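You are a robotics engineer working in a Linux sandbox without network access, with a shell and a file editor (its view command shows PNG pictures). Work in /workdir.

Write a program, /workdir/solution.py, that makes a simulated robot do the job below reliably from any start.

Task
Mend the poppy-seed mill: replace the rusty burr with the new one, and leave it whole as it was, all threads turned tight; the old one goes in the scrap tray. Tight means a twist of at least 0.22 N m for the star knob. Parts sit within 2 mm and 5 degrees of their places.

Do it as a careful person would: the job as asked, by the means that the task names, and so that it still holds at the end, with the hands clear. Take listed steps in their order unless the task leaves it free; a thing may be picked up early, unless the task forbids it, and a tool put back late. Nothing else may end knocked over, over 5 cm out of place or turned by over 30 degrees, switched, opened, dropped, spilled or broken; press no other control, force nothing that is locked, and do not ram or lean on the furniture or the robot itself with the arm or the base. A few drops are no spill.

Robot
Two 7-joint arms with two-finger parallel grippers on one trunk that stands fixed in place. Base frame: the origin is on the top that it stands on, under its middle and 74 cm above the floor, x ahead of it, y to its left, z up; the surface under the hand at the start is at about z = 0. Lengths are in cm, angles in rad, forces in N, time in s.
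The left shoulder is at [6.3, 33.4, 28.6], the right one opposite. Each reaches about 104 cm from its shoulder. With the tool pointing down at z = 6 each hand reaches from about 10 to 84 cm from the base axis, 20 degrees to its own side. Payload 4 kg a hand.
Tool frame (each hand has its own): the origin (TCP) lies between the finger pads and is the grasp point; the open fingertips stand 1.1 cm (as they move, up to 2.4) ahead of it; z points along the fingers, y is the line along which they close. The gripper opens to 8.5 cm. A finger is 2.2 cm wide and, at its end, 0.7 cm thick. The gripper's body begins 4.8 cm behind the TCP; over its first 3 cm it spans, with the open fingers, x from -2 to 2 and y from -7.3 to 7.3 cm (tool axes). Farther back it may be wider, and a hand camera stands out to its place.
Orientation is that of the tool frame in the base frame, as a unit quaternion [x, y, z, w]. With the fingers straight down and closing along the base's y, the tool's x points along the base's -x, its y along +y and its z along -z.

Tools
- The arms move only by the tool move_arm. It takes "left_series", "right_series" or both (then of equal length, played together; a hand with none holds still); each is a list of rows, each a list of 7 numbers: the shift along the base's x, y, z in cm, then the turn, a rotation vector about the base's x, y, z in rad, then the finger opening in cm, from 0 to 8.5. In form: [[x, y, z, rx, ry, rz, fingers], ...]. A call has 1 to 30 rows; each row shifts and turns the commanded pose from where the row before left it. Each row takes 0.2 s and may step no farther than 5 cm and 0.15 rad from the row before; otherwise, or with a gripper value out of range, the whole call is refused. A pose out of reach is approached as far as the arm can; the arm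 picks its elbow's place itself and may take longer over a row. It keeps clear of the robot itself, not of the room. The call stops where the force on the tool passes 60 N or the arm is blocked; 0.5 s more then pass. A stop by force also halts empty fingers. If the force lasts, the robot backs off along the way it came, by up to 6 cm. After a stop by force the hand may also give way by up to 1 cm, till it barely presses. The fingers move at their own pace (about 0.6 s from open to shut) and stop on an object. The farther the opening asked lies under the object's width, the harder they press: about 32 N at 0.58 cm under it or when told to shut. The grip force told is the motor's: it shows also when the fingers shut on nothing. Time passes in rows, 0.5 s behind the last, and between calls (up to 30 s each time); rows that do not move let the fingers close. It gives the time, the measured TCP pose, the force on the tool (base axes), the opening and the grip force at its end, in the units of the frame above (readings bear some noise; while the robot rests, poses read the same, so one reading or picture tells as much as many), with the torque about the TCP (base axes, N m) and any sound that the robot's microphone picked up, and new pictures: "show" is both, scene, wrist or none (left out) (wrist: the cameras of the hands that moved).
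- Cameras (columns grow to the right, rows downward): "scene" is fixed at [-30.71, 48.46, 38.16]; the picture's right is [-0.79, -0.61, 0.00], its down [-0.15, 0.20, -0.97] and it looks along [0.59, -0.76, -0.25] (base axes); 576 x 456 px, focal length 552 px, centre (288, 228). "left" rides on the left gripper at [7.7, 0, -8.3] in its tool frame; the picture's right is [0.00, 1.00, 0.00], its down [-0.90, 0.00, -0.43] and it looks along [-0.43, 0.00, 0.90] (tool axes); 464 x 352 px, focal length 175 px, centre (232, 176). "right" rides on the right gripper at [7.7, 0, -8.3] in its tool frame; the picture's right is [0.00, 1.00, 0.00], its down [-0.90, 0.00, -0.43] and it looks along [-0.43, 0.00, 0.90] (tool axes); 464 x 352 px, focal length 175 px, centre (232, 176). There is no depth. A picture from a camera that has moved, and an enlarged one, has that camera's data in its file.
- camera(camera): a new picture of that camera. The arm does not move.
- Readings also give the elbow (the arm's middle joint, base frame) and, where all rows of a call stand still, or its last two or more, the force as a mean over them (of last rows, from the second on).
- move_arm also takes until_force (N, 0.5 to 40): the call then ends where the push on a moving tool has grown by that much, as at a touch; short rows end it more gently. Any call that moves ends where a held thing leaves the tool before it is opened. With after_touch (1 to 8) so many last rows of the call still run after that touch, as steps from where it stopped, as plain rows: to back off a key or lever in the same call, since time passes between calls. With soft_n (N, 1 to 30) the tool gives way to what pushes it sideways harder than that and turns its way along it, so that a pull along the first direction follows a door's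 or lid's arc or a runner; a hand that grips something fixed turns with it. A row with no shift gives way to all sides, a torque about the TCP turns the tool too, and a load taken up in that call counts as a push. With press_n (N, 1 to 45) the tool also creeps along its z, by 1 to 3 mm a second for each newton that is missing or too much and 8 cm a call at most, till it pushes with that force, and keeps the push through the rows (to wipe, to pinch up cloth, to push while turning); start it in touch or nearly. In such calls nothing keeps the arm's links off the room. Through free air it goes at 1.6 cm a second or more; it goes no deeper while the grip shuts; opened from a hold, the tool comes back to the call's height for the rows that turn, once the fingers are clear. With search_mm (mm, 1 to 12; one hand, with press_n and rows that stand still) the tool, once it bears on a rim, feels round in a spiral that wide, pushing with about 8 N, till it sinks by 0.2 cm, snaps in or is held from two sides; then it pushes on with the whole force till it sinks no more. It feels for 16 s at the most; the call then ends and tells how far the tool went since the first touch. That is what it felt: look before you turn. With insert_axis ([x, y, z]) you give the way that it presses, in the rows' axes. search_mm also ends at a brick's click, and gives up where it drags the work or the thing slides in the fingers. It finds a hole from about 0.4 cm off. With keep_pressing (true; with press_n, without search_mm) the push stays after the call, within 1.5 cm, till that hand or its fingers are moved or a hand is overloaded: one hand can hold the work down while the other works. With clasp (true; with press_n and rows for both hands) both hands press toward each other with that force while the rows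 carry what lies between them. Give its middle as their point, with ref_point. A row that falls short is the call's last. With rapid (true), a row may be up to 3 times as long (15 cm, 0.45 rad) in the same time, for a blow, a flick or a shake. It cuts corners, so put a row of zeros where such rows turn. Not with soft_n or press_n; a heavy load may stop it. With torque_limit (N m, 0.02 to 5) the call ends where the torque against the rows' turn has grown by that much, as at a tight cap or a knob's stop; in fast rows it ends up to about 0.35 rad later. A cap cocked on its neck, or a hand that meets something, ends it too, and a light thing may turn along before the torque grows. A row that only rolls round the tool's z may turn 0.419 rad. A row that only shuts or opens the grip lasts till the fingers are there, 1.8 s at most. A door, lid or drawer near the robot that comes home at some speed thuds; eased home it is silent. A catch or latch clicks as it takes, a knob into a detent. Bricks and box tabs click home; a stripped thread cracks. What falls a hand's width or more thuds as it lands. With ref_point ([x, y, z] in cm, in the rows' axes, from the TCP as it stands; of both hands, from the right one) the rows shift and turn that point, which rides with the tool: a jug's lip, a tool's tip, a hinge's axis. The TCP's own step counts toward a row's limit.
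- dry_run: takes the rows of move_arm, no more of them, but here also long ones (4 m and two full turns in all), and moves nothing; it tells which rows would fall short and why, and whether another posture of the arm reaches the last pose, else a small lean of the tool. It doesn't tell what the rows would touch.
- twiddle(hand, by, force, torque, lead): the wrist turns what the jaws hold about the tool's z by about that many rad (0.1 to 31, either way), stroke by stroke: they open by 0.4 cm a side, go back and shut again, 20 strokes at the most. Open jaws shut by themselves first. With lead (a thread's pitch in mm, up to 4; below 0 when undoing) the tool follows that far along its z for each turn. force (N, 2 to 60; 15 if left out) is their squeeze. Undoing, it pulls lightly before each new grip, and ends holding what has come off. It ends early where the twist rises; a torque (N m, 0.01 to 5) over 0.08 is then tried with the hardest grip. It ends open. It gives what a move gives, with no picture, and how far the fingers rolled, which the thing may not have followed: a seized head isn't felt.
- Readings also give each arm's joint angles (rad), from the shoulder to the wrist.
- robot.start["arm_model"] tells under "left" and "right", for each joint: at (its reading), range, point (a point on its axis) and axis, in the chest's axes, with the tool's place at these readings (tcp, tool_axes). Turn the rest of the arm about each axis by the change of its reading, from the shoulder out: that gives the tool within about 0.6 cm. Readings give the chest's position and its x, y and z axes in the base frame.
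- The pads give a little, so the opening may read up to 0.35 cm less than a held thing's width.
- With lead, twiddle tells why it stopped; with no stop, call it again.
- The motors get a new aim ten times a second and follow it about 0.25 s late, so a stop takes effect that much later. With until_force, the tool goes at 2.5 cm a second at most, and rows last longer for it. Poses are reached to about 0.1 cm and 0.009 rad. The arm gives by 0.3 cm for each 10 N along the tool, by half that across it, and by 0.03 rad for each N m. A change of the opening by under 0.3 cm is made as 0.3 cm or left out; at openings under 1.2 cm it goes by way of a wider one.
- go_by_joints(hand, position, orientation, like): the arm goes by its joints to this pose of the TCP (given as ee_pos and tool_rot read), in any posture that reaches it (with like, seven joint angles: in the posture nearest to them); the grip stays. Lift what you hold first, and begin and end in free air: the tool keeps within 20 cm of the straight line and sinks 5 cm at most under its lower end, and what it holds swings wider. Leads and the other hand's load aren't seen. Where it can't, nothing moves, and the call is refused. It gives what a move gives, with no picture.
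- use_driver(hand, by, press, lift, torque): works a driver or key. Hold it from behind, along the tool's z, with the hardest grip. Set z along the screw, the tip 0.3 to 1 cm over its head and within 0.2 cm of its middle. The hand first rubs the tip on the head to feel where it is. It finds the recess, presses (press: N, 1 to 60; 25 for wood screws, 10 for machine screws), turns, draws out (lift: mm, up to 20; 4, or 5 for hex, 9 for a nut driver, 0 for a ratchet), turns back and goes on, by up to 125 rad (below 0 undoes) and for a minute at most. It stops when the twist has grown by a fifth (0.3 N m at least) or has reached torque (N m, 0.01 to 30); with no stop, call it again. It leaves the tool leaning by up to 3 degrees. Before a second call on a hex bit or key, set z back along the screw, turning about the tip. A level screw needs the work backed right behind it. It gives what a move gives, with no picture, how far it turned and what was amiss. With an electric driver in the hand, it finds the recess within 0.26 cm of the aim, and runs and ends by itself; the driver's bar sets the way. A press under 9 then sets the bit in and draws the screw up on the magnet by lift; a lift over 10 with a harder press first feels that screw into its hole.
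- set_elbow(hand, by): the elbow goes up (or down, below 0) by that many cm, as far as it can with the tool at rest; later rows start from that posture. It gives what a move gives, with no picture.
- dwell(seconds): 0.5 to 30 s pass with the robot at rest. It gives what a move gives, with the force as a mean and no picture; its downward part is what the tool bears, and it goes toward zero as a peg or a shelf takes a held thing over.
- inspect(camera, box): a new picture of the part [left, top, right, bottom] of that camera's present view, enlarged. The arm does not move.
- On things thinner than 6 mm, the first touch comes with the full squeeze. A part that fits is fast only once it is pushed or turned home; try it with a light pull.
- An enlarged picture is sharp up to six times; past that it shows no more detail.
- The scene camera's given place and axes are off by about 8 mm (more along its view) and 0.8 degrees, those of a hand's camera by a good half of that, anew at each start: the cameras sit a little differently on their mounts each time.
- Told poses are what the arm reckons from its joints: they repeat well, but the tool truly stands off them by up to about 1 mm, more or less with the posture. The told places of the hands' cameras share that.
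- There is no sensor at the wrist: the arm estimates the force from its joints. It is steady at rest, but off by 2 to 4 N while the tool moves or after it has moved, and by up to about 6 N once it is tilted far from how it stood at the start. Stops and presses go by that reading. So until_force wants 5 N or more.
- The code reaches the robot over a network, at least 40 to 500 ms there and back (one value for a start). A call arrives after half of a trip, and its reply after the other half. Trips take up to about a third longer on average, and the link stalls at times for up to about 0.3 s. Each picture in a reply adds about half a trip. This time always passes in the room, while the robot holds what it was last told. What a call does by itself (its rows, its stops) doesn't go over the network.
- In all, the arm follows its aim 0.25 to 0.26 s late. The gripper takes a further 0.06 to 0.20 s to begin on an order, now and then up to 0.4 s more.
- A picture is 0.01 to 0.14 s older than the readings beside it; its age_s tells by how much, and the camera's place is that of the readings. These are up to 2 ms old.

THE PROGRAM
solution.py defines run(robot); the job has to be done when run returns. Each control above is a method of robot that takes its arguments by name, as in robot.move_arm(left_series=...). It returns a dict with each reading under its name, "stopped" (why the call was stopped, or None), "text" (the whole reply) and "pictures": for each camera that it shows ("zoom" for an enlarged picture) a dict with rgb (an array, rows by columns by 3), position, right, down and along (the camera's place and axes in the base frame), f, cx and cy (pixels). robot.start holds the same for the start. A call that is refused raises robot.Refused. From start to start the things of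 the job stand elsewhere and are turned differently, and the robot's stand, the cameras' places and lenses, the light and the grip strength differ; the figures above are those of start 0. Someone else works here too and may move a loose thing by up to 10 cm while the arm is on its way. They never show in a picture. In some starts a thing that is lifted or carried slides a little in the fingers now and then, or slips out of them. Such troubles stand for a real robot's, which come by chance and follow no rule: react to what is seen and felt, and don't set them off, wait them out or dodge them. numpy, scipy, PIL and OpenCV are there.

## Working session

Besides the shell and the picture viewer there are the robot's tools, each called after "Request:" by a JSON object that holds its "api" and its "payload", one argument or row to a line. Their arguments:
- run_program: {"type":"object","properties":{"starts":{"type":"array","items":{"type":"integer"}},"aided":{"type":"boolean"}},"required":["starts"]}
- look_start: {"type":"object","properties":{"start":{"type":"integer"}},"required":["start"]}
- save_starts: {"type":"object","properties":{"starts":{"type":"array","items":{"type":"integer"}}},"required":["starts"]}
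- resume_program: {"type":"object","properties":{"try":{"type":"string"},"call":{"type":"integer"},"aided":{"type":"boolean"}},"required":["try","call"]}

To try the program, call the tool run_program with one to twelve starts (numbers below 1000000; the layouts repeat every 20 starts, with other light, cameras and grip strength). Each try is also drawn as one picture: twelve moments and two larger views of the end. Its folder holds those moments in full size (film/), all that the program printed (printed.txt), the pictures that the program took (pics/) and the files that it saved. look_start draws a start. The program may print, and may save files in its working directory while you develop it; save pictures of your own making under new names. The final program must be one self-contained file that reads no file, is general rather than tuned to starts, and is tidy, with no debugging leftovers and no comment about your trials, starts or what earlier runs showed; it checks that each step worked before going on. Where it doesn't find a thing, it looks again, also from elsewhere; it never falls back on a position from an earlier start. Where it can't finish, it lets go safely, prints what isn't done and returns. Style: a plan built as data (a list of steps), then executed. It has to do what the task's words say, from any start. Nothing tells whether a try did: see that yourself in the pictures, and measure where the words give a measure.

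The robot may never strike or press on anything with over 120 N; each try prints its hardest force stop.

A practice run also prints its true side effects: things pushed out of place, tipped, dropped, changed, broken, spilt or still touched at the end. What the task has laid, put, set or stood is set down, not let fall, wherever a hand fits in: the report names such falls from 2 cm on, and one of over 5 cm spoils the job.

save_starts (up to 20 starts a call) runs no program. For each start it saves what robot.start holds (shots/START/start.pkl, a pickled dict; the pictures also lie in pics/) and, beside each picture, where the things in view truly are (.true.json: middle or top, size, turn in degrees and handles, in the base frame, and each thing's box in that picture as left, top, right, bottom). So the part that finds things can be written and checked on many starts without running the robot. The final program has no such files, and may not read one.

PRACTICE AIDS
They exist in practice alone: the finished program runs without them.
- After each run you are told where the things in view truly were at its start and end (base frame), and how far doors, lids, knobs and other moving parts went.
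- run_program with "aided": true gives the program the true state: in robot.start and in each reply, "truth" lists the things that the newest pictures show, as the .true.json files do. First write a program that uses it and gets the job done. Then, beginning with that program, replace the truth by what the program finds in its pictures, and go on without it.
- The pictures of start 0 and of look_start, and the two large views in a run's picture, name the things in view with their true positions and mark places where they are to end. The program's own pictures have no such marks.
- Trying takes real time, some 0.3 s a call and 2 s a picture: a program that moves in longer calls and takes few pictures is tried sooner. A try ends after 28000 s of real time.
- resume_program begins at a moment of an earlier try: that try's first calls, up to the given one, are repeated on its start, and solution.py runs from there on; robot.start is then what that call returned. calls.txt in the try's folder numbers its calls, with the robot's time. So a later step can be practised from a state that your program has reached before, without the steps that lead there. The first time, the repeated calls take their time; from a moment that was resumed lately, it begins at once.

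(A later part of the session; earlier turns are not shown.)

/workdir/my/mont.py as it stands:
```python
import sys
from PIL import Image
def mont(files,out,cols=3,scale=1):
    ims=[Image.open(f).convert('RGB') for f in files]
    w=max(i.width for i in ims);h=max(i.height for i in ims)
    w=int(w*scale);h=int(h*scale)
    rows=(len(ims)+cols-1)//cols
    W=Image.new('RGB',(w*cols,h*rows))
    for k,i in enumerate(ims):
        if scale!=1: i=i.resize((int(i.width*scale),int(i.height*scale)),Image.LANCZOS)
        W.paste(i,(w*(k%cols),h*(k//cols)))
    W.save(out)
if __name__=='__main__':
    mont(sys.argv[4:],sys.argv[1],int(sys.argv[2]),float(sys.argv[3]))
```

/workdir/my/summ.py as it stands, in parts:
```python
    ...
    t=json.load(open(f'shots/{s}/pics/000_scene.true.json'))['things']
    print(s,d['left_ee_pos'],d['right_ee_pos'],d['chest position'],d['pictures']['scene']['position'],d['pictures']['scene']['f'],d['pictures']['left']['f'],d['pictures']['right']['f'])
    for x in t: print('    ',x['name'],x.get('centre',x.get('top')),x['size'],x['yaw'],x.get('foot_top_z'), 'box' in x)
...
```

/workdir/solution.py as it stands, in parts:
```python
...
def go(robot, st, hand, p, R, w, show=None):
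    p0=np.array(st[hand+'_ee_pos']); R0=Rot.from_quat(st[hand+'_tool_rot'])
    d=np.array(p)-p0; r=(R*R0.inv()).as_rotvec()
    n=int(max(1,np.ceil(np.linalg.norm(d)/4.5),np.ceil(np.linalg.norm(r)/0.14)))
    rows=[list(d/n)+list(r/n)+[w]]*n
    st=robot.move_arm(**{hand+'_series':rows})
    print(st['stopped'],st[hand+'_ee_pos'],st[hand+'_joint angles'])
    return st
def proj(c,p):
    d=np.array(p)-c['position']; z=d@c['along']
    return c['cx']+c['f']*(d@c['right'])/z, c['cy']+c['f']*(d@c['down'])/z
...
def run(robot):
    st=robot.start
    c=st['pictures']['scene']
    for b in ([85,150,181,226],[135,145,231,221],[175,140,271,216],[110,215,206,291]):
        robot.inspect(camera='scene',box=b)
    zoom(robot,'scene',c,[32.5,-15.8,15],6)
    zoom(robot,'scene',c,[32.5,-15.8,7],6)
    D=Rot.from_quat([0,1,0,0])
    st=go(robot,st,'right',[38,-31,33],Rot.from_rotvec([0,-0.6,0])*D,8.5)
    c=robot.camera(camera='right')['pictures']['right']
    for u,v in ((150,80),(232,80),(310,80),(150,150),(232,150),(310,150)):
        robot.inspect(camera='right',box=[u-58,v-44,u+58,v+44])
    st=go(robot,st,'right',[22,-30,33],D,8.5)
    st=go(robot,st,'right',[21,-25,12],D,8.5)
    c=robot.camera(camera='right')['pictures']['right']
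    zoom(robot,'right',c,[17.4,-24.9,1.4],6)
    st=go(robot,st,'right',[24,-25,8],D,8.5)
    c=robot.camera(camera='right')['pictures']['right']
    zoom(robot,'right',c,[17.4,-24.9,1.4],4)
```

View /workdir/my/a.png

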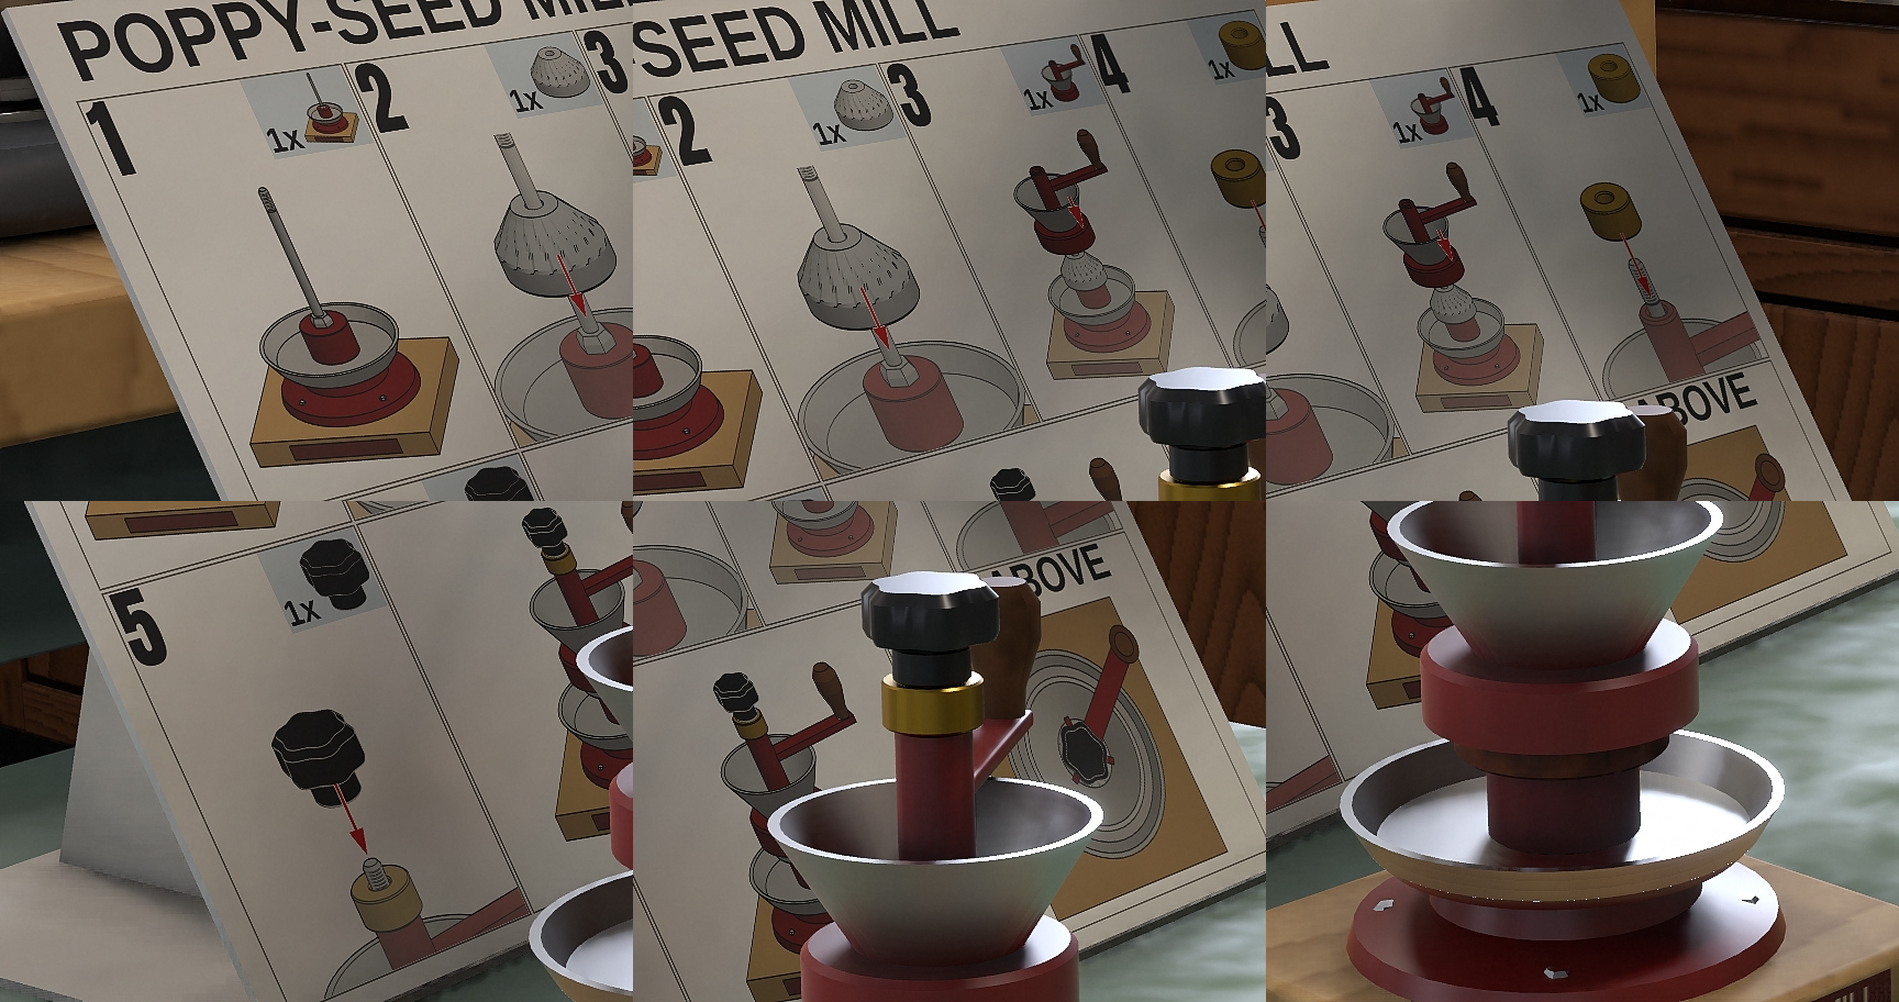

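View /workdir/my/b.png

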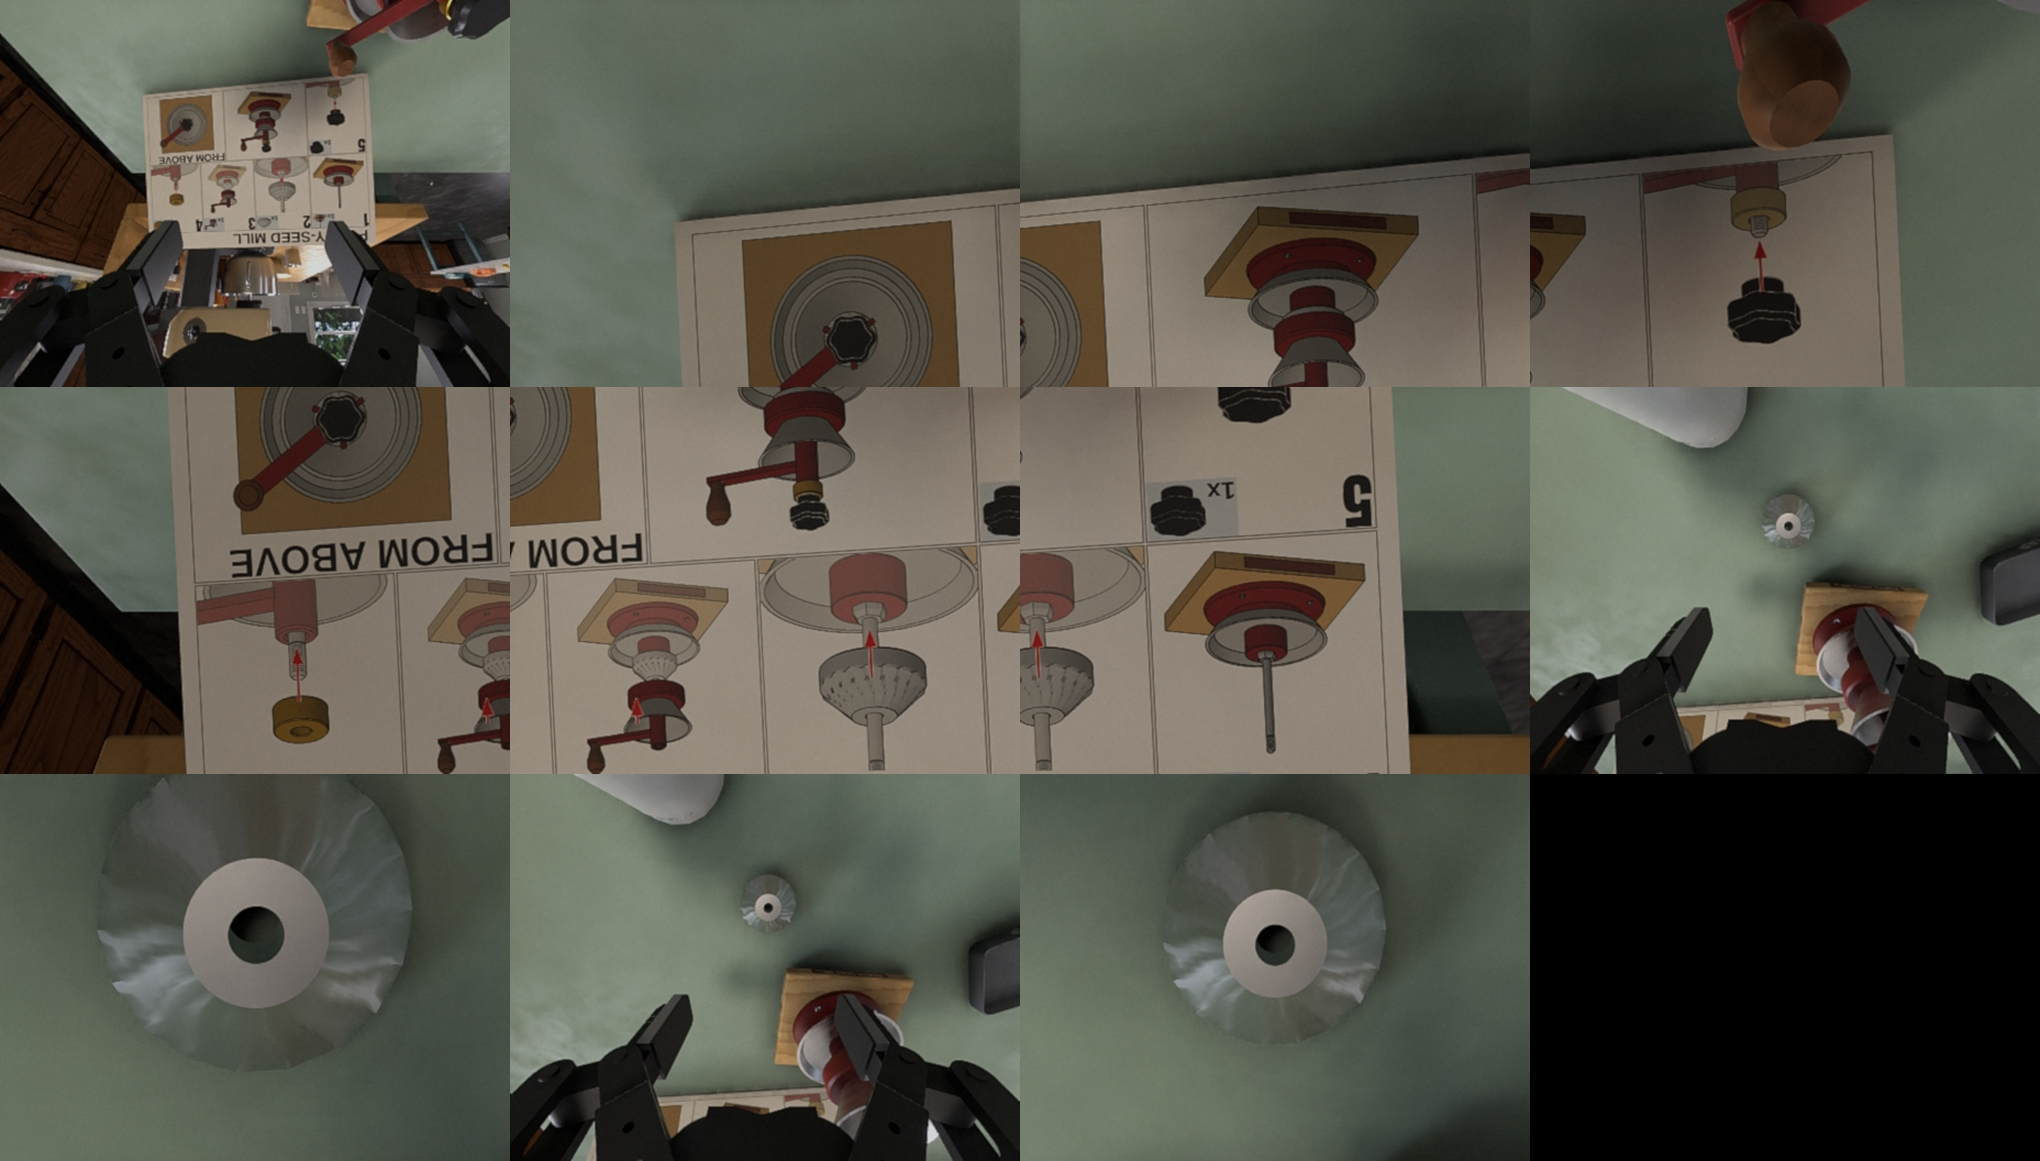

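```bash
cd /workdir; cat > my/xlib.py <<'E'
import numpy as np, time, pickle
from scipy.spatial.transform import Rotation as Rot
def orient(az, tilt=0.0):
    """camera side (tool +x) toward azimuth az; fingers lean toward az by tilt"""
    a=np.radians(az); t=np.radians(tilt)
    h=np.array([np.cos(a),np.sin(a),0]); up=np.array([0,0,1.])
    z=h*np.sin(t)-up*np.cos(t); x=h*np.cos(t)+up*np.sin(t)
    return Rot.from_matrix(np.c_[x,np.cross(z,x),z])
def proj(c,p):
    d=np.array(p)-c['position']; z=d@c['along']
    return c['cx']+c['f']*(d@c['right'])/z, c['cy']+c['f']*(d@c['down'])/z
class X:
    def __init__(s,robot):
        s.r=robot; s.st=robot.start
        if 'left_ee_pos' not in s.st: s.st=robot.dwell(seconds=0.5)
        s.w={h:s.st[h+'_gripper_width'] for h in('left','right')}
        s.w={h:min(8.5,v) if s.st[h+'_finger_force']<5 else 0 for h,v in s.w.items()}
    def pos(s,h): return np.array(s.st[h+'_ee_pos'])
    def rot(s,h): return Rot.from_quat(s.st[h+'_tool_rot'])
    def rep(s,h,tag=''):
        st=s.st
        print(tag,'t',st['clock'],st['stopped'],st[h+'_ee_pos'],'F',st[h+'_ft_force'],'T',st[h+'_ft_torque'],'w',st[h+'_gripper_width'],st[h+'_finger_force'],'q',np.round(st[h+'_joint angles'],2).tolist())
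        for k in st:
            if not(k.startswith('left') or k.startswith('right') or k.startswith('chest') or k in('clock','stopped','text','truth','pictures')): print('    ',k,':',st[k])
    def rows(s,h,rows,tag='',**kw):
        s.st=s.r.move_arm(**{h+'_series':[[float(v) for v in r] for r in rows]},**kw); s.w[h]=rows[-1][6]; s.rep(h,tag); return s.st
    def go(s,h,p,R=None,w=None,step=4.0,tag='go',**kw):
        w=s.w[h] if w is None else w
        d=np.array(p)-s.pos(h); r=(R*s.rot(h).inv()).as_rotvec() if R is not None else np.zeros(3)
        n=int(max(1,np.ceil(np.linalg.norm(d)/step),np.ceil(np.linalg.norm(r)/0.14)))
        n=min(n,30)
        return s.rows(h,[list(d/n)+list(r/n)+[w]]*n,tag,**kw)
    def by(s,h,d,step=2.0,tag='by',**kw):
        d=np.array(d,float); n=int(min(30,max(1,np.ceil(np.linalg.norm(d)/step))))
        return s.rows(h,[list(d/n)+[0,0,0,s.w[h]]]*n,tag,**kw)
    def grip(s,h,w): return s.rows(h,[[0]*6+[w]],'grip')
    def cam(s,h):
        r=s.r.camera(camera=h); s.c=r['pictures'][h]; s.truth(r); return s.c
    def truth(s,r=None):
        if r is None: r=s.r.camera(camera='scene')
        print('   TRUTH',' | '.join(f"{t['name']} {t.get('centre')} y{t['yaw']} t{t.get('tilt')}" for t in r.get('truth',[]) if any(k in t['name'] for k in('mill','burr','hopper','collar','knob'))))
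    def zoom(s,cam,c,p,k):
        u,v=proj(c,p); H,W=c['rgb'].shape[:2]; w,h=W/k/2,H/k/2
        u=np.clip(u,w,W-w); v=np.clip(v,h,H-h)
        return s.r.inspect(camera=cam,box=[int(u-w),int(v-h),int(u+w),int(v+h)])
E
cat > my/mk.sh <<'E'
#!/bin/bash
cat /workdir/my/xlib.py - > /workdir/solution.py
E
chmod +x my/mk.sh
my/mk.sh <<'E'
def run(robot):
    x=X(robot); h='left'; M=np.array([32.5,-15.8,0])
    sc=robot.start['pictures']['scene']
    x.go(h,M+[0,0,32],orient(90))
    x.rows(h,[[0]*6+[8.5]]); x.rows(h,[[0]*6+[8.5]]); x.rows(h,[[0.05,0,0,0,0,0,8.5]]); x.rows(h,[[0.05,0,0,0,0,0,8.5]]);x.rows(h,[[-0.1,0,0,0,0,0,8.5]])
    x.go(h,M+[0,0,19.6],orient(90),w=5.5)
    x.go(h,M+[0,0,19.6],orient(90),w=5.5)
    c=x.cam(h)
    x.grip(h,0)
    c=x.cam(h); x.zoom(h,c,M+[0,0,19],3); x.zoom('scene',sc,M+[0,0,22],3.5)
    for i in range(4):
        x.rows(h,[[0,0,0,0,0,0.05,0]]*2,'turn')
    x.truth()
    for i in range(3):
        x.rows(h,[[0,0,0,0,0,0.25,0]]*4,'turn'); x.truth()
    print(x.st['text'])
E
```

```text
(no output)
```

Request:
{"api": "run_program", "payload": {
  "starts": [0],
  "aided": true
}}

```text
start 0: the program ran to its end; ended at 22 s after 24 calls; force stops 0; side effects: pm knob is still touched; picture: runs/004_start0/film.png
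truly, at the start (base frame, cm): poppy-seed mill base middle [32.5, -15.8, 8.9], turned -94.0 degrees; new burr middle [17.4, -24.9, 1.4], turned -127.0 degrees; hopper with crank middle [33.9, -18.0, 13.0], turned -59.0 degrees; brass collar middle [32.5, -15.8, 16.4], turned -94.0 degrees; star knob middle [32.5, -15.8, 18.2], turned -94.0 degrees; rusty burr middle [32.5, -15.8, 8.6], turned -94.0 degrees; scrap top [23.7, 5.1, 0.4], turned -65.0 degrees; leaflet middle [58.1, -31.1, 13.3], turned -84.0 degrees
truly, at the end (base frame, cm): poppy-seed mill base middle [32.5, -15.8, 8.9], turned -94.0 degrees; new burr middle [17.4, -24.9, 1.4], turned -127.0 degrees; hopper with crank middle [33.9, -18.1, 13.0], turned -59.0 degrees; brass collar middle [32.6, -15.9, 16.4], turned -94.0 degrees; star knob middle [32.5, -15.8, 18.3], turned 101.0 degrees; rusty burr middle [32.5, -15.8, 8.6], turned -94.0 degrees; scrap top [23.7, 5.1, 0.4], turned -65.0 degrees; scrap tray middle [23.7, 5.1, 1.1], turned -65.0 degrees; leaflet middle [58.1, -31.1, 13.3], turned -84.0 degrees
] w 3.4 31.5 q [0.53, 1.13, -1.52, 1.23, 1.14, 1.67, 2.65]
turn t 16.5 None [32.55, -15.84, 19.67] F [-0.4, 1.6, -0.2] T [-0.18, -0.08, 0.15] w 3.4 31.9 q [0.53, 1.14, -1.52, 1.23, 1.14, 1.67, 2.54]
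   TRUTH poppy-seed mill base [32.5, -15.8, 8.9] y-94.0 t0 | new burr [17.4, -24.9, 1.4] y-127.0 t0 | hopper with crank [33.9, -18.0, 13.0] y-59.0 t0 | brass collar [32.5, -15.8, 16.4] y-94.0 t0 | star knob [32.5, -15.8, 18.3] y-71.0 t0 | rusty burr [32.5, -15.8, 8.6] y-94.0 t0
turn t 18.1 None [32.59, -15.77, 19.67] F [0.8, 2.4, 2.9] T [-0.06, 0.14, 0.08] w 3.4 32.4 q [0.68, 0.81, -0.81, 1.24, 0.57, 1.33, 1.84]
   TRUTH poppy-seed mill base [32.5, -15.8, 8.9] y-94.0 t0 | new burr [17.4, -24.9, 1.4] y-127.0 t0 | hopper with crank [33.9, -18.1, 13.0] y-59.0 t1 | brass collar [32.5, -15.9, 16.4] y-94.0 t1 | star knob [32.5, -15.8, 18.3] y-13.0 t0 | rusty burr [32.5, -15.8, 8.6] y-94.0 t0
turn t 19.7 None [32.56, -15.7, 19.71] F [-1.7, 6.1, 1.3] T [-0.32, 0.18, 0.06] w 3.4 32.3 q [1.06, 0.67, -0.02, 1.26, 0.01, 1.21, 1.23]
   TRUTH poppy-seed mill base [32.5, -15.8, 8.9] y-94.0 t0 | new burr [17.4, -24.9, 1.4] y-127.0 t0 | hopper with crank [33.9, -18.1, 13.0] y-59.0 t1 | brass collar [32.5, -15.9, 16.4] y-94.0 t1 | star knob [32.5, -15.8, 18.3] y44.0 t0 | rusty burr [32.5, -15.8, 8.6] y-94.0 t0
turn t 21.4 None [32.51, -15.7, 19.71] F [-1.7, 5.9, 1.3] T [-0.07, 0.2, 0.1] w 3.4 31.4 q [1.4, 0.71, 0.62, 1.28, -0.41, 1.27, 0.53]
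   TRUTH poppy-seed mill base [32.5, -15.8, 8.9] y-94.0 t0 | new burr [17.4, -24.9, 1.4] y-127.0 t0 | hopper with crank [33.9, -18.1, 13.0] y-59.0 t1 | brass collar [32.6, -15.9, 16.4] y-94.0 t1 | star knob [32.5, -15.8, 18.3] y101.0 t0 | rusty burr [32.5, -15.8, 8.6] y-94.0 t0
clock: 21.4
left_ee_pos: [32.51, -15.7, 19.71]
left_tool_rot: [0.794, -0.607, 0.001, 0.002]
left_ft_force: [-1.7, 5.9, 1.3]
left_ft_torque: [-0.07, 0.2, 0.1]
left_gripper_width: 3.4
left_finger_force: 31.4
left_joint angles: [1.396, 0.712, 0.621, 1.285, -0.412, 1.269, 0.534]
left_elbow: [11.5, 5.8, 60.21]
right_ee_pos: [43.49, -51.9, 38.51]
right_tool_rot: [-0.001, 1.0, 0.0, -0.001]
right_ft_force: [0.0, 0.2, 0.5]
right_ft_torque: [-0.03, 0.01, -0.01]
right_gripper_width: 8.51
right_finger_force: 0.0
right_joint angles: [0.075, 0.291, 0.777, 1.333, -0.202, 1.597, -2.466]
right_elbow: [18.5, -32.82, 68.79]
left joints allow a turn about the tool's z of: [3.316, -4.014]
chest position: [0.01, -0.01, 28.58]
chest axes: [[1.0, 0.0, 0.0], [0.0, 1.0, 0.0], [0.0, 0.0, 1.0]]
```

```bash
cd /workdir; grep -v TRUTH runs/004_start0/printed.txt | head -18| cut -c1-200; python3 my/mont.py my/a.png 4 1 $(ls runs/004_start0/pics/*.png | grep -v 000_ | head -4)
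```

```text
go t 3.4 None [32.58, -15.82, 32.0] F [0.4, 1.3, -0.1] T [-0.18, 0.1, 0.09] w 8.51 0.0 q [0.62, 1.0, -1.6, 0.94, 1.11, 1.92, 3.06]
 t 4.2 None [32.55, -15.81, 32.05] F [0.6, 1.3, -0.1] T [-0.18, 0.12, 0.09] w 8.51 0.1 q [0.62, 1.0, -1.6, 0.94, 1.11, 1.92, 3.06]
 t 5.1 None [32.55, -15.81, 32.05] F [0.6, 1.2, -0.1] T [-0.17, 0.13, 0.09] w 8.51 0.0 q [0.62, 1.0, -1.6, 0.94, 1.11, 1.92, 3.06]
 t 5.9 None [32.55, -15.81, 32.04] F [0.5, 1.2, 0.0] T [-0.17, 0.12, 0.09] w 8.51 0.1 q [0.62, 1.0, -1.6, 0.94, 1.11, 1.92, 3.06]
 t 6.7 None [32.59, -15.74, 32.04] F [0.5, 0.7, -0.1] T [-0.03, 0.17, 0.08] w 8.51 0.0 q [0.62, 1.0, -1.6, 0.94, 1.11, 1.92, 3.06]
 t 7.5 None [32.52, -15.79, 32.05] F [1.0, 0.5, -0.3] T [-0.08, 0.28, 0.12] w 8.51 0.1 q [0.62, 1.0, -1.6, 0.94, 1.11, 1.92, 3.06]
go t 9.0 None [32.45, -15.75, 19.58] F [0.4, 1.4, -1.3] T [-0.14, 0.12, 0.03] w 5.53 0.1 q [0.53, 1.16, -1.57, 1.24, 1.18, 1.7, 2.92]
go t 9.8 None [32.54, -15.84, 19.65] F [0.4, 0.7, -1.3] T [-0.11, 0.11, 0.1] w 5.53 0.0 q [0.54, 1.16, -1.57, 1.23, 1.18, 1.7, 2.92]
grip t 11.9 None [32.52, -15.84, 19.66] F [-0.3, 0.7, -0.1] T [-0.14, 0.05, 0.06] w 3.4 31.7 q [0.53, 1.16, -1.57, 1.23, 1.18, 1.7, 2.92]
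turn t 13.4 None [32.53, -15.84, 19.66] F [0.6, 0.9, 0.7] T [-0.17, 0.0, 0.07] w 3.4 32.2 q [0.53, 1.15, -1.56, 1.23, 1.17, 1.69, 2.83]
turn t 14.5 None [32.53, -15.84, 19.67] F [0.6, 0.5, -1.6] T [-0.08, 0.09, 0.04] w 3.4 32.2 q [0.53, 1.14, -1.54, 1.23, 1.16, 1.68, 2.74]
turn t 15.5 None [32.54, -15.84, 19.67] F [0.6, 1.5, -0.4] T [-0.25, 0.07, 0.05] w 3.4 31.5 q [0.53, 1.13, -1.52, 1.23, 1.14, 1.67, 2.65]
turn t 16.5 None [32.55, -15.84, 19.67] F [-0.4, 1.6, -0.2] T [-0.18, -0.08, 0.15] w 3.4 31.9 q [0.53, 1.14, -1.52, 1.23, 1.14, 1.67, 2.54]
turn t 18.1 None [32.59, -15.77, 19.67] F [0.8, 2.4, 2.9] T [-0.06, 0.14, 0.08] w 3.4 32.4 q [0.68, 0.81, -0.81, 1.24, 0.57, 1.33, 1.84]
turn t 19.7 None [32.56, -15.7, 19.71] F [-1.7, 6.1, 1.3] T [-0.32, 0.18, 0.06] w 3.4 32.3 q [1.06, 0.67, -0.02, 1.26, 0.01, 1.21, 1.23]
turn t 21.4 None [32.51, -15.7, 19.71] F [-1.7, 5.9, 1.3] T [-0.07, 0.2, 0.1] w 3.4 31.4 q [1.4, 0.71, 0.62, 1.28, -0.41, 1.27, 0.53]
clock: 21.4
left_ee_pos: [32.51, -15.7, 19.71]
```

View /workdir/my/a.png

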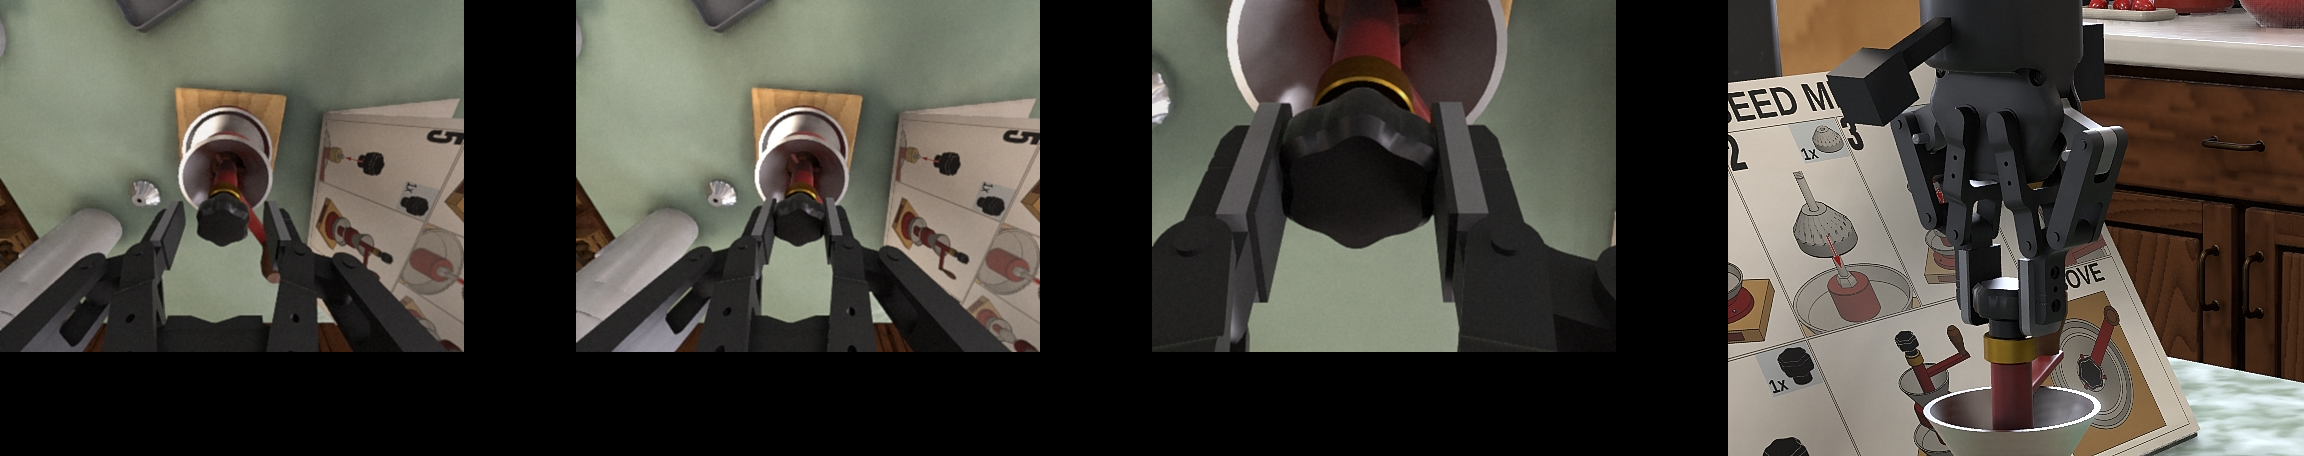

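```bash
cd /workdir; my/mk.sh <<'E'
def run(robot):
    x=X(robot); h='left'; M=np.array([32.5,-15.8,0])
    sc=robot.start['pictures']['scene']
    x.go(h,[45,0,39],orient(270)); 
    x.go(h,M+[0,0,30],orient(-60))
    x.go(h,M+[0,0,19.9],orient(-60),w=5.5)
    x.go(h,M+[0,0,19.9],orient(-60),w=5.5)
    x.st=robot.twiddle(hand=h,by=-31,lead=-1.5,force=20); x.rep(h,'tw'); x.truth()
    x.by(h,[0,0,4]); x.truth()
    c=x.cam(h); x.zoom(h,c,M+[0,0,20],3); x.zoom('scene',sc,M+[0,0,19],6)
E
```

```text
(no output)
```

Request:
{"api": "run_program", "payload": {
  "starts": [0],
  "aided": true
}}

```text
start 0: the program ran to its end; ended at 71 s after 11 calls; force stops 0; side effects: none; picture: runs/005_start0/film.png
truly, at the start (base frame, cm): poppy-seed mill base middle [32.5, -15.8, 8.9], turned -94.0 degrees; new burr middle [17.4, -24.9, 1.4], turned -127.0 degrees; hopper with crank middle [33.9, -18.0, 13.0], turned -59.0 degrees; brass collar middle [32.5, -15.8, 16.4], turned -94.0 degrees; star knob middle [32.5, -15.8, 18.2], turned -94.0 degrees; rusty burr middle [32.5, -15.8, 8.6], turned -94.0 degrees; scrap top [23.7, 5.1, 0.4], turned -65.0 degrees; leaflet middle [58.1, -31.1, 13.3], turned -84.0 degrees
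truly, at the end (base frame, cm): poppy-seed mill base middle [32.5, -15.8, 8.9], turned -94.0 degrees; new burr middle [17.4, -24.9, 1.4], turned -127.0 degrees; hopper with crank middle [33.9, -18.0, 13.0], turned -59.0 degrees; brass collar middle [32.6, -15.8, 16.4], turned -94.0 degrees; star knob middle [32.5, -15.8, 18.5], turned -84.0 degrees; rusty burr middle [32.5, -15.8, 8.6], turned -94.0 degrees; scrap top [23.7, 5.1, 0.4], turned -65.0 degrees; scrap tray middle [23.7, 5.1, 1.1], turned -65.0 degrees; leaflet middle [58.1, -31.1, 13.3], turned -84.0 degrees
go t 3.0 None [45.06, 0.03, 38.99] F [1.3, 0.6, 0.2] T [-0.04, 0.29, 0.09] w 8.51 0.0 q [0.86, 0.5, 0.33, 0.95, -0.16, 1.72, 0.98]
go t 4.8 None [32.47, -15.86, 29.97] F [0.0, 1.4, -0.7] T [-0.12, 0.06, 0.16] w 8.51 0.1 q [1.27, 0.62, 0.41, 1.04, -0.22, 1.52, 0.12]
go t 6.0 None [32.48, -15.76, 19.91] F [-0.1, 0.1, -1.9] T [-0.06, 0.01, 0.07] w 5.53 0.0 q [1.26, 0.68, 0.36, 1.27, -0.25, 1.24, 0.16]
go t 6.9 None [32.57, -15.74, 19.9] F [0.3, 0.6, -0.7] T [-0.17, 0.12, 0.13] w 5.53 0.1 q [1.27, 0.68, 0.36, 1.26, -0.23, 1.24, 0.15]
tw t 69.0 None [32.53, -15.77, 20.19] F [0.1, 1.0, -2.0] T [-0.2, 0.05, 0.04] w 5.04 0.0 q [1.45, 0.74, 0.75, 1.26, -0.49, 1.32, -2.98]
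     fingers rolled : -12.741
     strokes : 5
   TRUTH poppy-seed mill base [32.5, -15.8, 8.9] y-94.0 t0 | new burr [17.4, -24.9, 1.4] y-127.0 t0 | hopper with crank [33.9, -18.0, 13.0] y-59.0 t1 | brass collar [32.6, -15.8, 16.4] y-94.0 t1 | star knob [32.5, -15.8, 18.5] y-84.0 t0 | rusty burr [32.5, -15.8, 8.6] y-94.0 t0
by t 70.2 None [32.53, -15.8, 24.16] F [-0.1, -0.8, -0.7] T [0.11, 0.0, 0.18] w 5.56 0.1 q [1.44, 0.71, 0.76, 1.18, -0.47, 1.42, -3.01]
   TRUTH poppy-seed mill base [32.5, -15.8, 8.9] y-94.0 t0 | new burr [17.4, -24.9, 1.4] y-127.0 t0 | hopper with crank [33.9, -18.0, 13.0] y-59.0 t1 | brass collar [32.6, -15.8, 16.4] y-94.0 t1 | star knob [32.5, -15.8, 18.5] y-84.0 t0 | rusty burr [32.5, -15.8, 8.6] y-94.0 t0
   TRUTH poppy-seed mill base [32.5, -15.8, 8.9] y-94.0 t0 | new burr [17.4, -24.9, 1.4] y-127.0 t0 | hopper with crank [33.9, -18.0, 13.0] y-59.0 t1 | brass collar [32.6, -15.8, 16.4] y-94.0 t1 | star knob [32.5, -15.8, 18.5] y-84.0 t0 | rusty burr [32.5, -15.8, 8.6] y-94.0 t0
```

```bash
cd /workdir; cat runs/005_start0/calls.txt; my/mk.sh <<'E'
def run(robot):
    x=X(robot); h='left'; M=np.array([32.5,-15.8,0])
    sc=robot.camera(camera='scene')['pictures']['scene']
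    for i in range(3):
        x.st=robot.twiddle(hand=h,by=-31,lead=-1.5,force=20); x.rep(h,'tw'); x.truth(); print(x.st['text'][-300:])
        if x.st[h+'_finger_force']>5: break
    x.w[h]=0
    x.by(h,[0,0,4]); x.truth()
    c=x.cam(h); x.zoom(h,c,M+[0,0,20],3); x.zoom('scene',sc,M+[0,0,19],6)
E
```

```text
1 3.0 s move_arm
2 4.8 s move_arm
3 6.0 s move_arm
4 6.9 s move_arm
5 69.0 s twiddle
6 69.1 s camera
7 70.2 s move_arm
8 70.3 s camera
9 70.5 s camera
10 70.7 s inspect
11 70.8 s inspect
```

Request:
{"api": "resume_program", "payload": {
  "try": "005_start0",
  "call": 5,
  "aided": true
}}

```text
start 0: the program ran to its end; ended at 232 s after 12 calls; force stops 0; side effects: pm knob is still touched; picture: runs/006_start0/film.png
truly, at the start (base frame, cm): poppy-seed mill base middle [32.5, -15.8, 8.9], turned -94.0 degrees; new burr middle [17.4, -24.9, 1.4], turned -127.0 degrees; hopper with crank middle [33.9, -18.0, 13.0], turned -59.0 degrees; brass collar middle [32.5, -15.8, 16.4], turned -94.0 degrees; star knob middle [32.5, -15.8, 18.2], turned -94.0 degrees; rusty burr middle [32.5, -15.8, 8.6], turned -94.0 degrees; scrap top [23.7, 5.1, 0.4], turned -65.0 degrees; leaflet middle [58.1, -31.1, 13.3], turned -84.0 degrees
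truly, at the end (base frame, cm): poppy-seed mill base middle [32.5, -15.8, 8.9], turned -94.0 degrees; new burr middle [17.4, -24.9, 1.4], turned -127.0 degrees; hopper with crank middle [33.9, -18.0, 13.0], turned -59.0 degrees; brass collar middle [32.6, -15.9, 16.4], turned -94.0 degrees; star knob middle [32.5, -15.8, 23.6], turned 95.0 degrees; rusty burr middle [32.5, -15.8, 8.6], turned -94.0 degrees; scrap top [23.7, 5.1, 0.4], turned -65.0 degrees; scrap tray middle [23.7, 5.1, 1.1], turned -65.0 degrees; leaflet middle [58.1, -31.1, 13.3], turned -84.0 degrees
ight_joint angles: [0.075, 0.291, 0.777, 1.333, -0.202, 1.597, -2.466]
right_elbow: [18.5, -32.82, 68.82]
chest position: [0.01, -0.01, 28.58]
chest axes: [[1.0, 0.0, 0.0], [0.0, 1.0, 0.0], [0.0, 0.0, 1.0]]
fingers rolled: -12.566
strokes: 5
tw t 210.8 None [32.52, -15.79, 20.78] F [0.2, 0.6, -1.0] T [-0.15, 0.01, 0.13] w 5.04 0.1 q [1.4, 0.7, 0.63, 1.27, -0.4, 1.29, -3.06]
     fingers rolled : -12.566
     strokes : 5
   TRUTH poppy-seed mill base [32.5, -15.8, 8.9] y-94.0 t0 | new burr [17.4, -24.9, 1.4] y-127.0 t0 | hopper with crank [33.9, -18.0, 13.0] y-59.0 t1 | brass collar [32.6, -15.8, 16.4] y-94.0 t1 | star knob [32.5, -15.8, 19.0] y-85.0 t0 | rusty burr [32.5, -15.8, 8.6] y-94.0 t0
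 -0.02]
right_gripper_width: 8.51
right_finger_force: 0.1
right_joint angles: [0.075, 0.291, 0.777, 1.333, -0.202, 1.597, -2.466]
right_elbow: [18.5, -32.82, 68.82]
chest position: [0.01, -0.01, 28.58]
chest axes: [[1.0, 0.0, 0.0], [0.0, 1.0, 0.0], [0.0, 0.0, 1.0]]
fingers rolled: -12.566
strokes: 5
tw t 230.1 it has come off its thread and is still held [32.45, -15.79, 21.35] F [0.5, 1.8, -1.8] T [-0.3, 0.14, 0.06] w 3.4 31.6 q [1.45, 0.72, 0.72, 1.25, -0.45, 1.32, -3.03]
     fingers rolled : -3.142
     strokes : 2
   TRUTH poppy-seed mill base [32.5, -15.8, 8.9] y-94.0 t0 | new burr [17.4, -24.9, 1.4] y-127.0 t0 | hopper with crank [33.9, -18.0, 13.0] y-59.0 t1 | brass collar [32.6, -15.9, 16.4] y-94.0 t1 | star knob [32.5, -15.8, 19.5] y95.0 t1 | rusty burr [32.5, -15.8, 8.6] y-94.0 t0
 0.1
right_joint angles: [0.075, 0.291, 0.777, 1.333, -0.202, 1.597, -2.466]
right_elbow: [18.5, -32.82, 68.82]
chest position: [0.01, -0.01, 28.58]
chest axes: [[1.0, 0.0, 0.0], [0.0, 1.0, 0.0], [0.0, 0.0, 1.0]]
fingers rolled: -3.142
strokes: 2
stopped: it has come off its thread and is still held
by t 231.3 None [32.43, -15.81, 25.35] F [-1.1, 1.1, -1.4] T [-0.17, -0.1, 0.1] w 3.4 32.0 q [1.44, 0.69, 0.73, 1.17, -0.43, 1.43, -3.05]
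   TRUTH poppy-seed mill base [32.5, -15.8, 8.9] y-94.0 t0 | new burr [17.4, -24.9, 1.4] y-127.0 t0 | hopper with crank [33.9, -18.0, 13.0] y-59.0 t1 | brass collar [32.6, -15.9, 16.4] y-94.0 t1 | star knob [32.5, -15.8, 23.5] y95.0 t1 | rusty burr [32.5, -15.8, 8.6] y-94.0 t0
   TRUTH poppy-seed mill base [32.5, -15.8, 8.9] y-94.0 t0 | new burr [17.4, -24.9, 1.4] y-127.0 t0 | hopper with crank [33.9, -18.0, 13.0] y-59.0 t1 | brass collar [32.6, -15.9, 16.4] y-94.0 t1 | star knob [32.5, -15.8, 23.6] y95.0 t1 | rusty burr [32.5, -15.8, 8.6] y-94.0 t0
```

```bash
cd /workdir; cat runs/006_start0/calls.txt; python3 my/mont.py my/a.png 3 1 $(ls runs/006_start0/pics/*.png | tail -3)
```

```text
1 3.0 s move_arm
2 4.8 s move_arm
3 6.0 s move_arm
4 6.9 s move_arm
5 69.0 s twiddle
6 69.1 s camera
7 139.4 s twiddle
8 139.5 s camera
9 210.8 s twiddle
10 210.9 s camera
11 230.1 s twiddle
12 230.2 s camera
13 231.3 s move_arm
14 231.4 s camera
15 231.6 s camera
16 231.7 s inspect
17 231.9 s inspect
```

View /workdir/my/a.png

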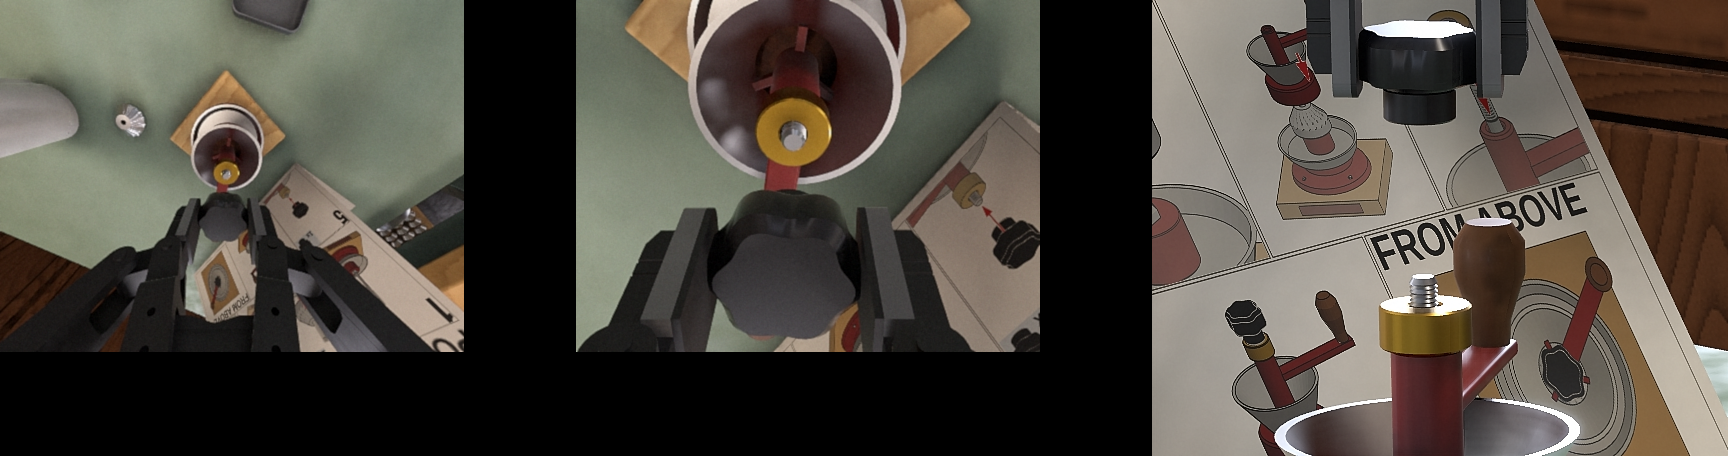

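```bash
cd /workdir; my/mk.sh <<'E'
def run(robot):
    x=X(robot); h='left'; M=np.array([32.5,-15.8,0])
    sc=robot.camera(camera='scene')['pictures']['scene']
    R=orient(0)
    x.go(h,M+[0,0,26],orient(60));x.go(h,M+[0,0,26],R)
    # knob down
    x.go(h,[38,0,26],R); x.go(h,[38,0,4],R); x.by(h,[0,0,-2],step=0.2,until_force=6); x.grip(h,5.5); x.by(h,[0,0,8]); x.go(h,[38,0,26],R)
    # collar
    x.go(h,M+[0,0,26],R); x.go(h,M+[0,0,18.2],R,w=4.5); x.go(h,M+[0,0,18.2],R); x.grip(h,0)
    c=x.cam(h); x.zoom(h,c,M+[0,0,17],3); x.zoom('scene',sc,M+[0,0,17],6)
    x.by(h,[0,0,4],step=0.5)
    c=x.cam(h); x.zoom(h,c,M+[0,0,19],3); x.zoom('scene',sc,M+[0,0,17],6)
    x.go(h,M+[0,0,26],R); x.go(h,[44,6,26],R); x.go(h,[44,6,3.5],R); x.by(h,[0,0,-2],step=0.2,until_force=6); x.grip(h,4.5); x.by(h,[0,0,8]); x.go(h,[44,6,26],R)
    # hopper
    R=orient(-59)
    x.go(h,M+[0,0,26],R); x.go(h,M+[0,0,15.6],R,w=4.0); x.go(h,M+[0,0,15.6],R); x.grip(h,0)
    c=x.cam(h); x.zoom(h,c,M+[0,0,15],3); x.zoom('scene',sc,M+[0,0,17],4)
    x.by(h,[0,0,4],step=0.5);x.truth(); x.by(h,[0,0,8],step=0.5)
    c=x.cam(h); x.zoom(h,c,M+[0,0,24],2); x.zoom('scene',sc,M+[0,0,19],4); x.zoom('scene',sc,M+[0,0,9],6)
    x.go(h,[38,16,30],R); x.go(h,[38,16,9],R); x.by(h,[0,0,-3],step=0.2,until_force=6); x.grip(h,4.5); x.by(h,[0,0,8]); x.go(h,[38,16,30],R)
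    x.truth()
E
```

```text
(no output)
```

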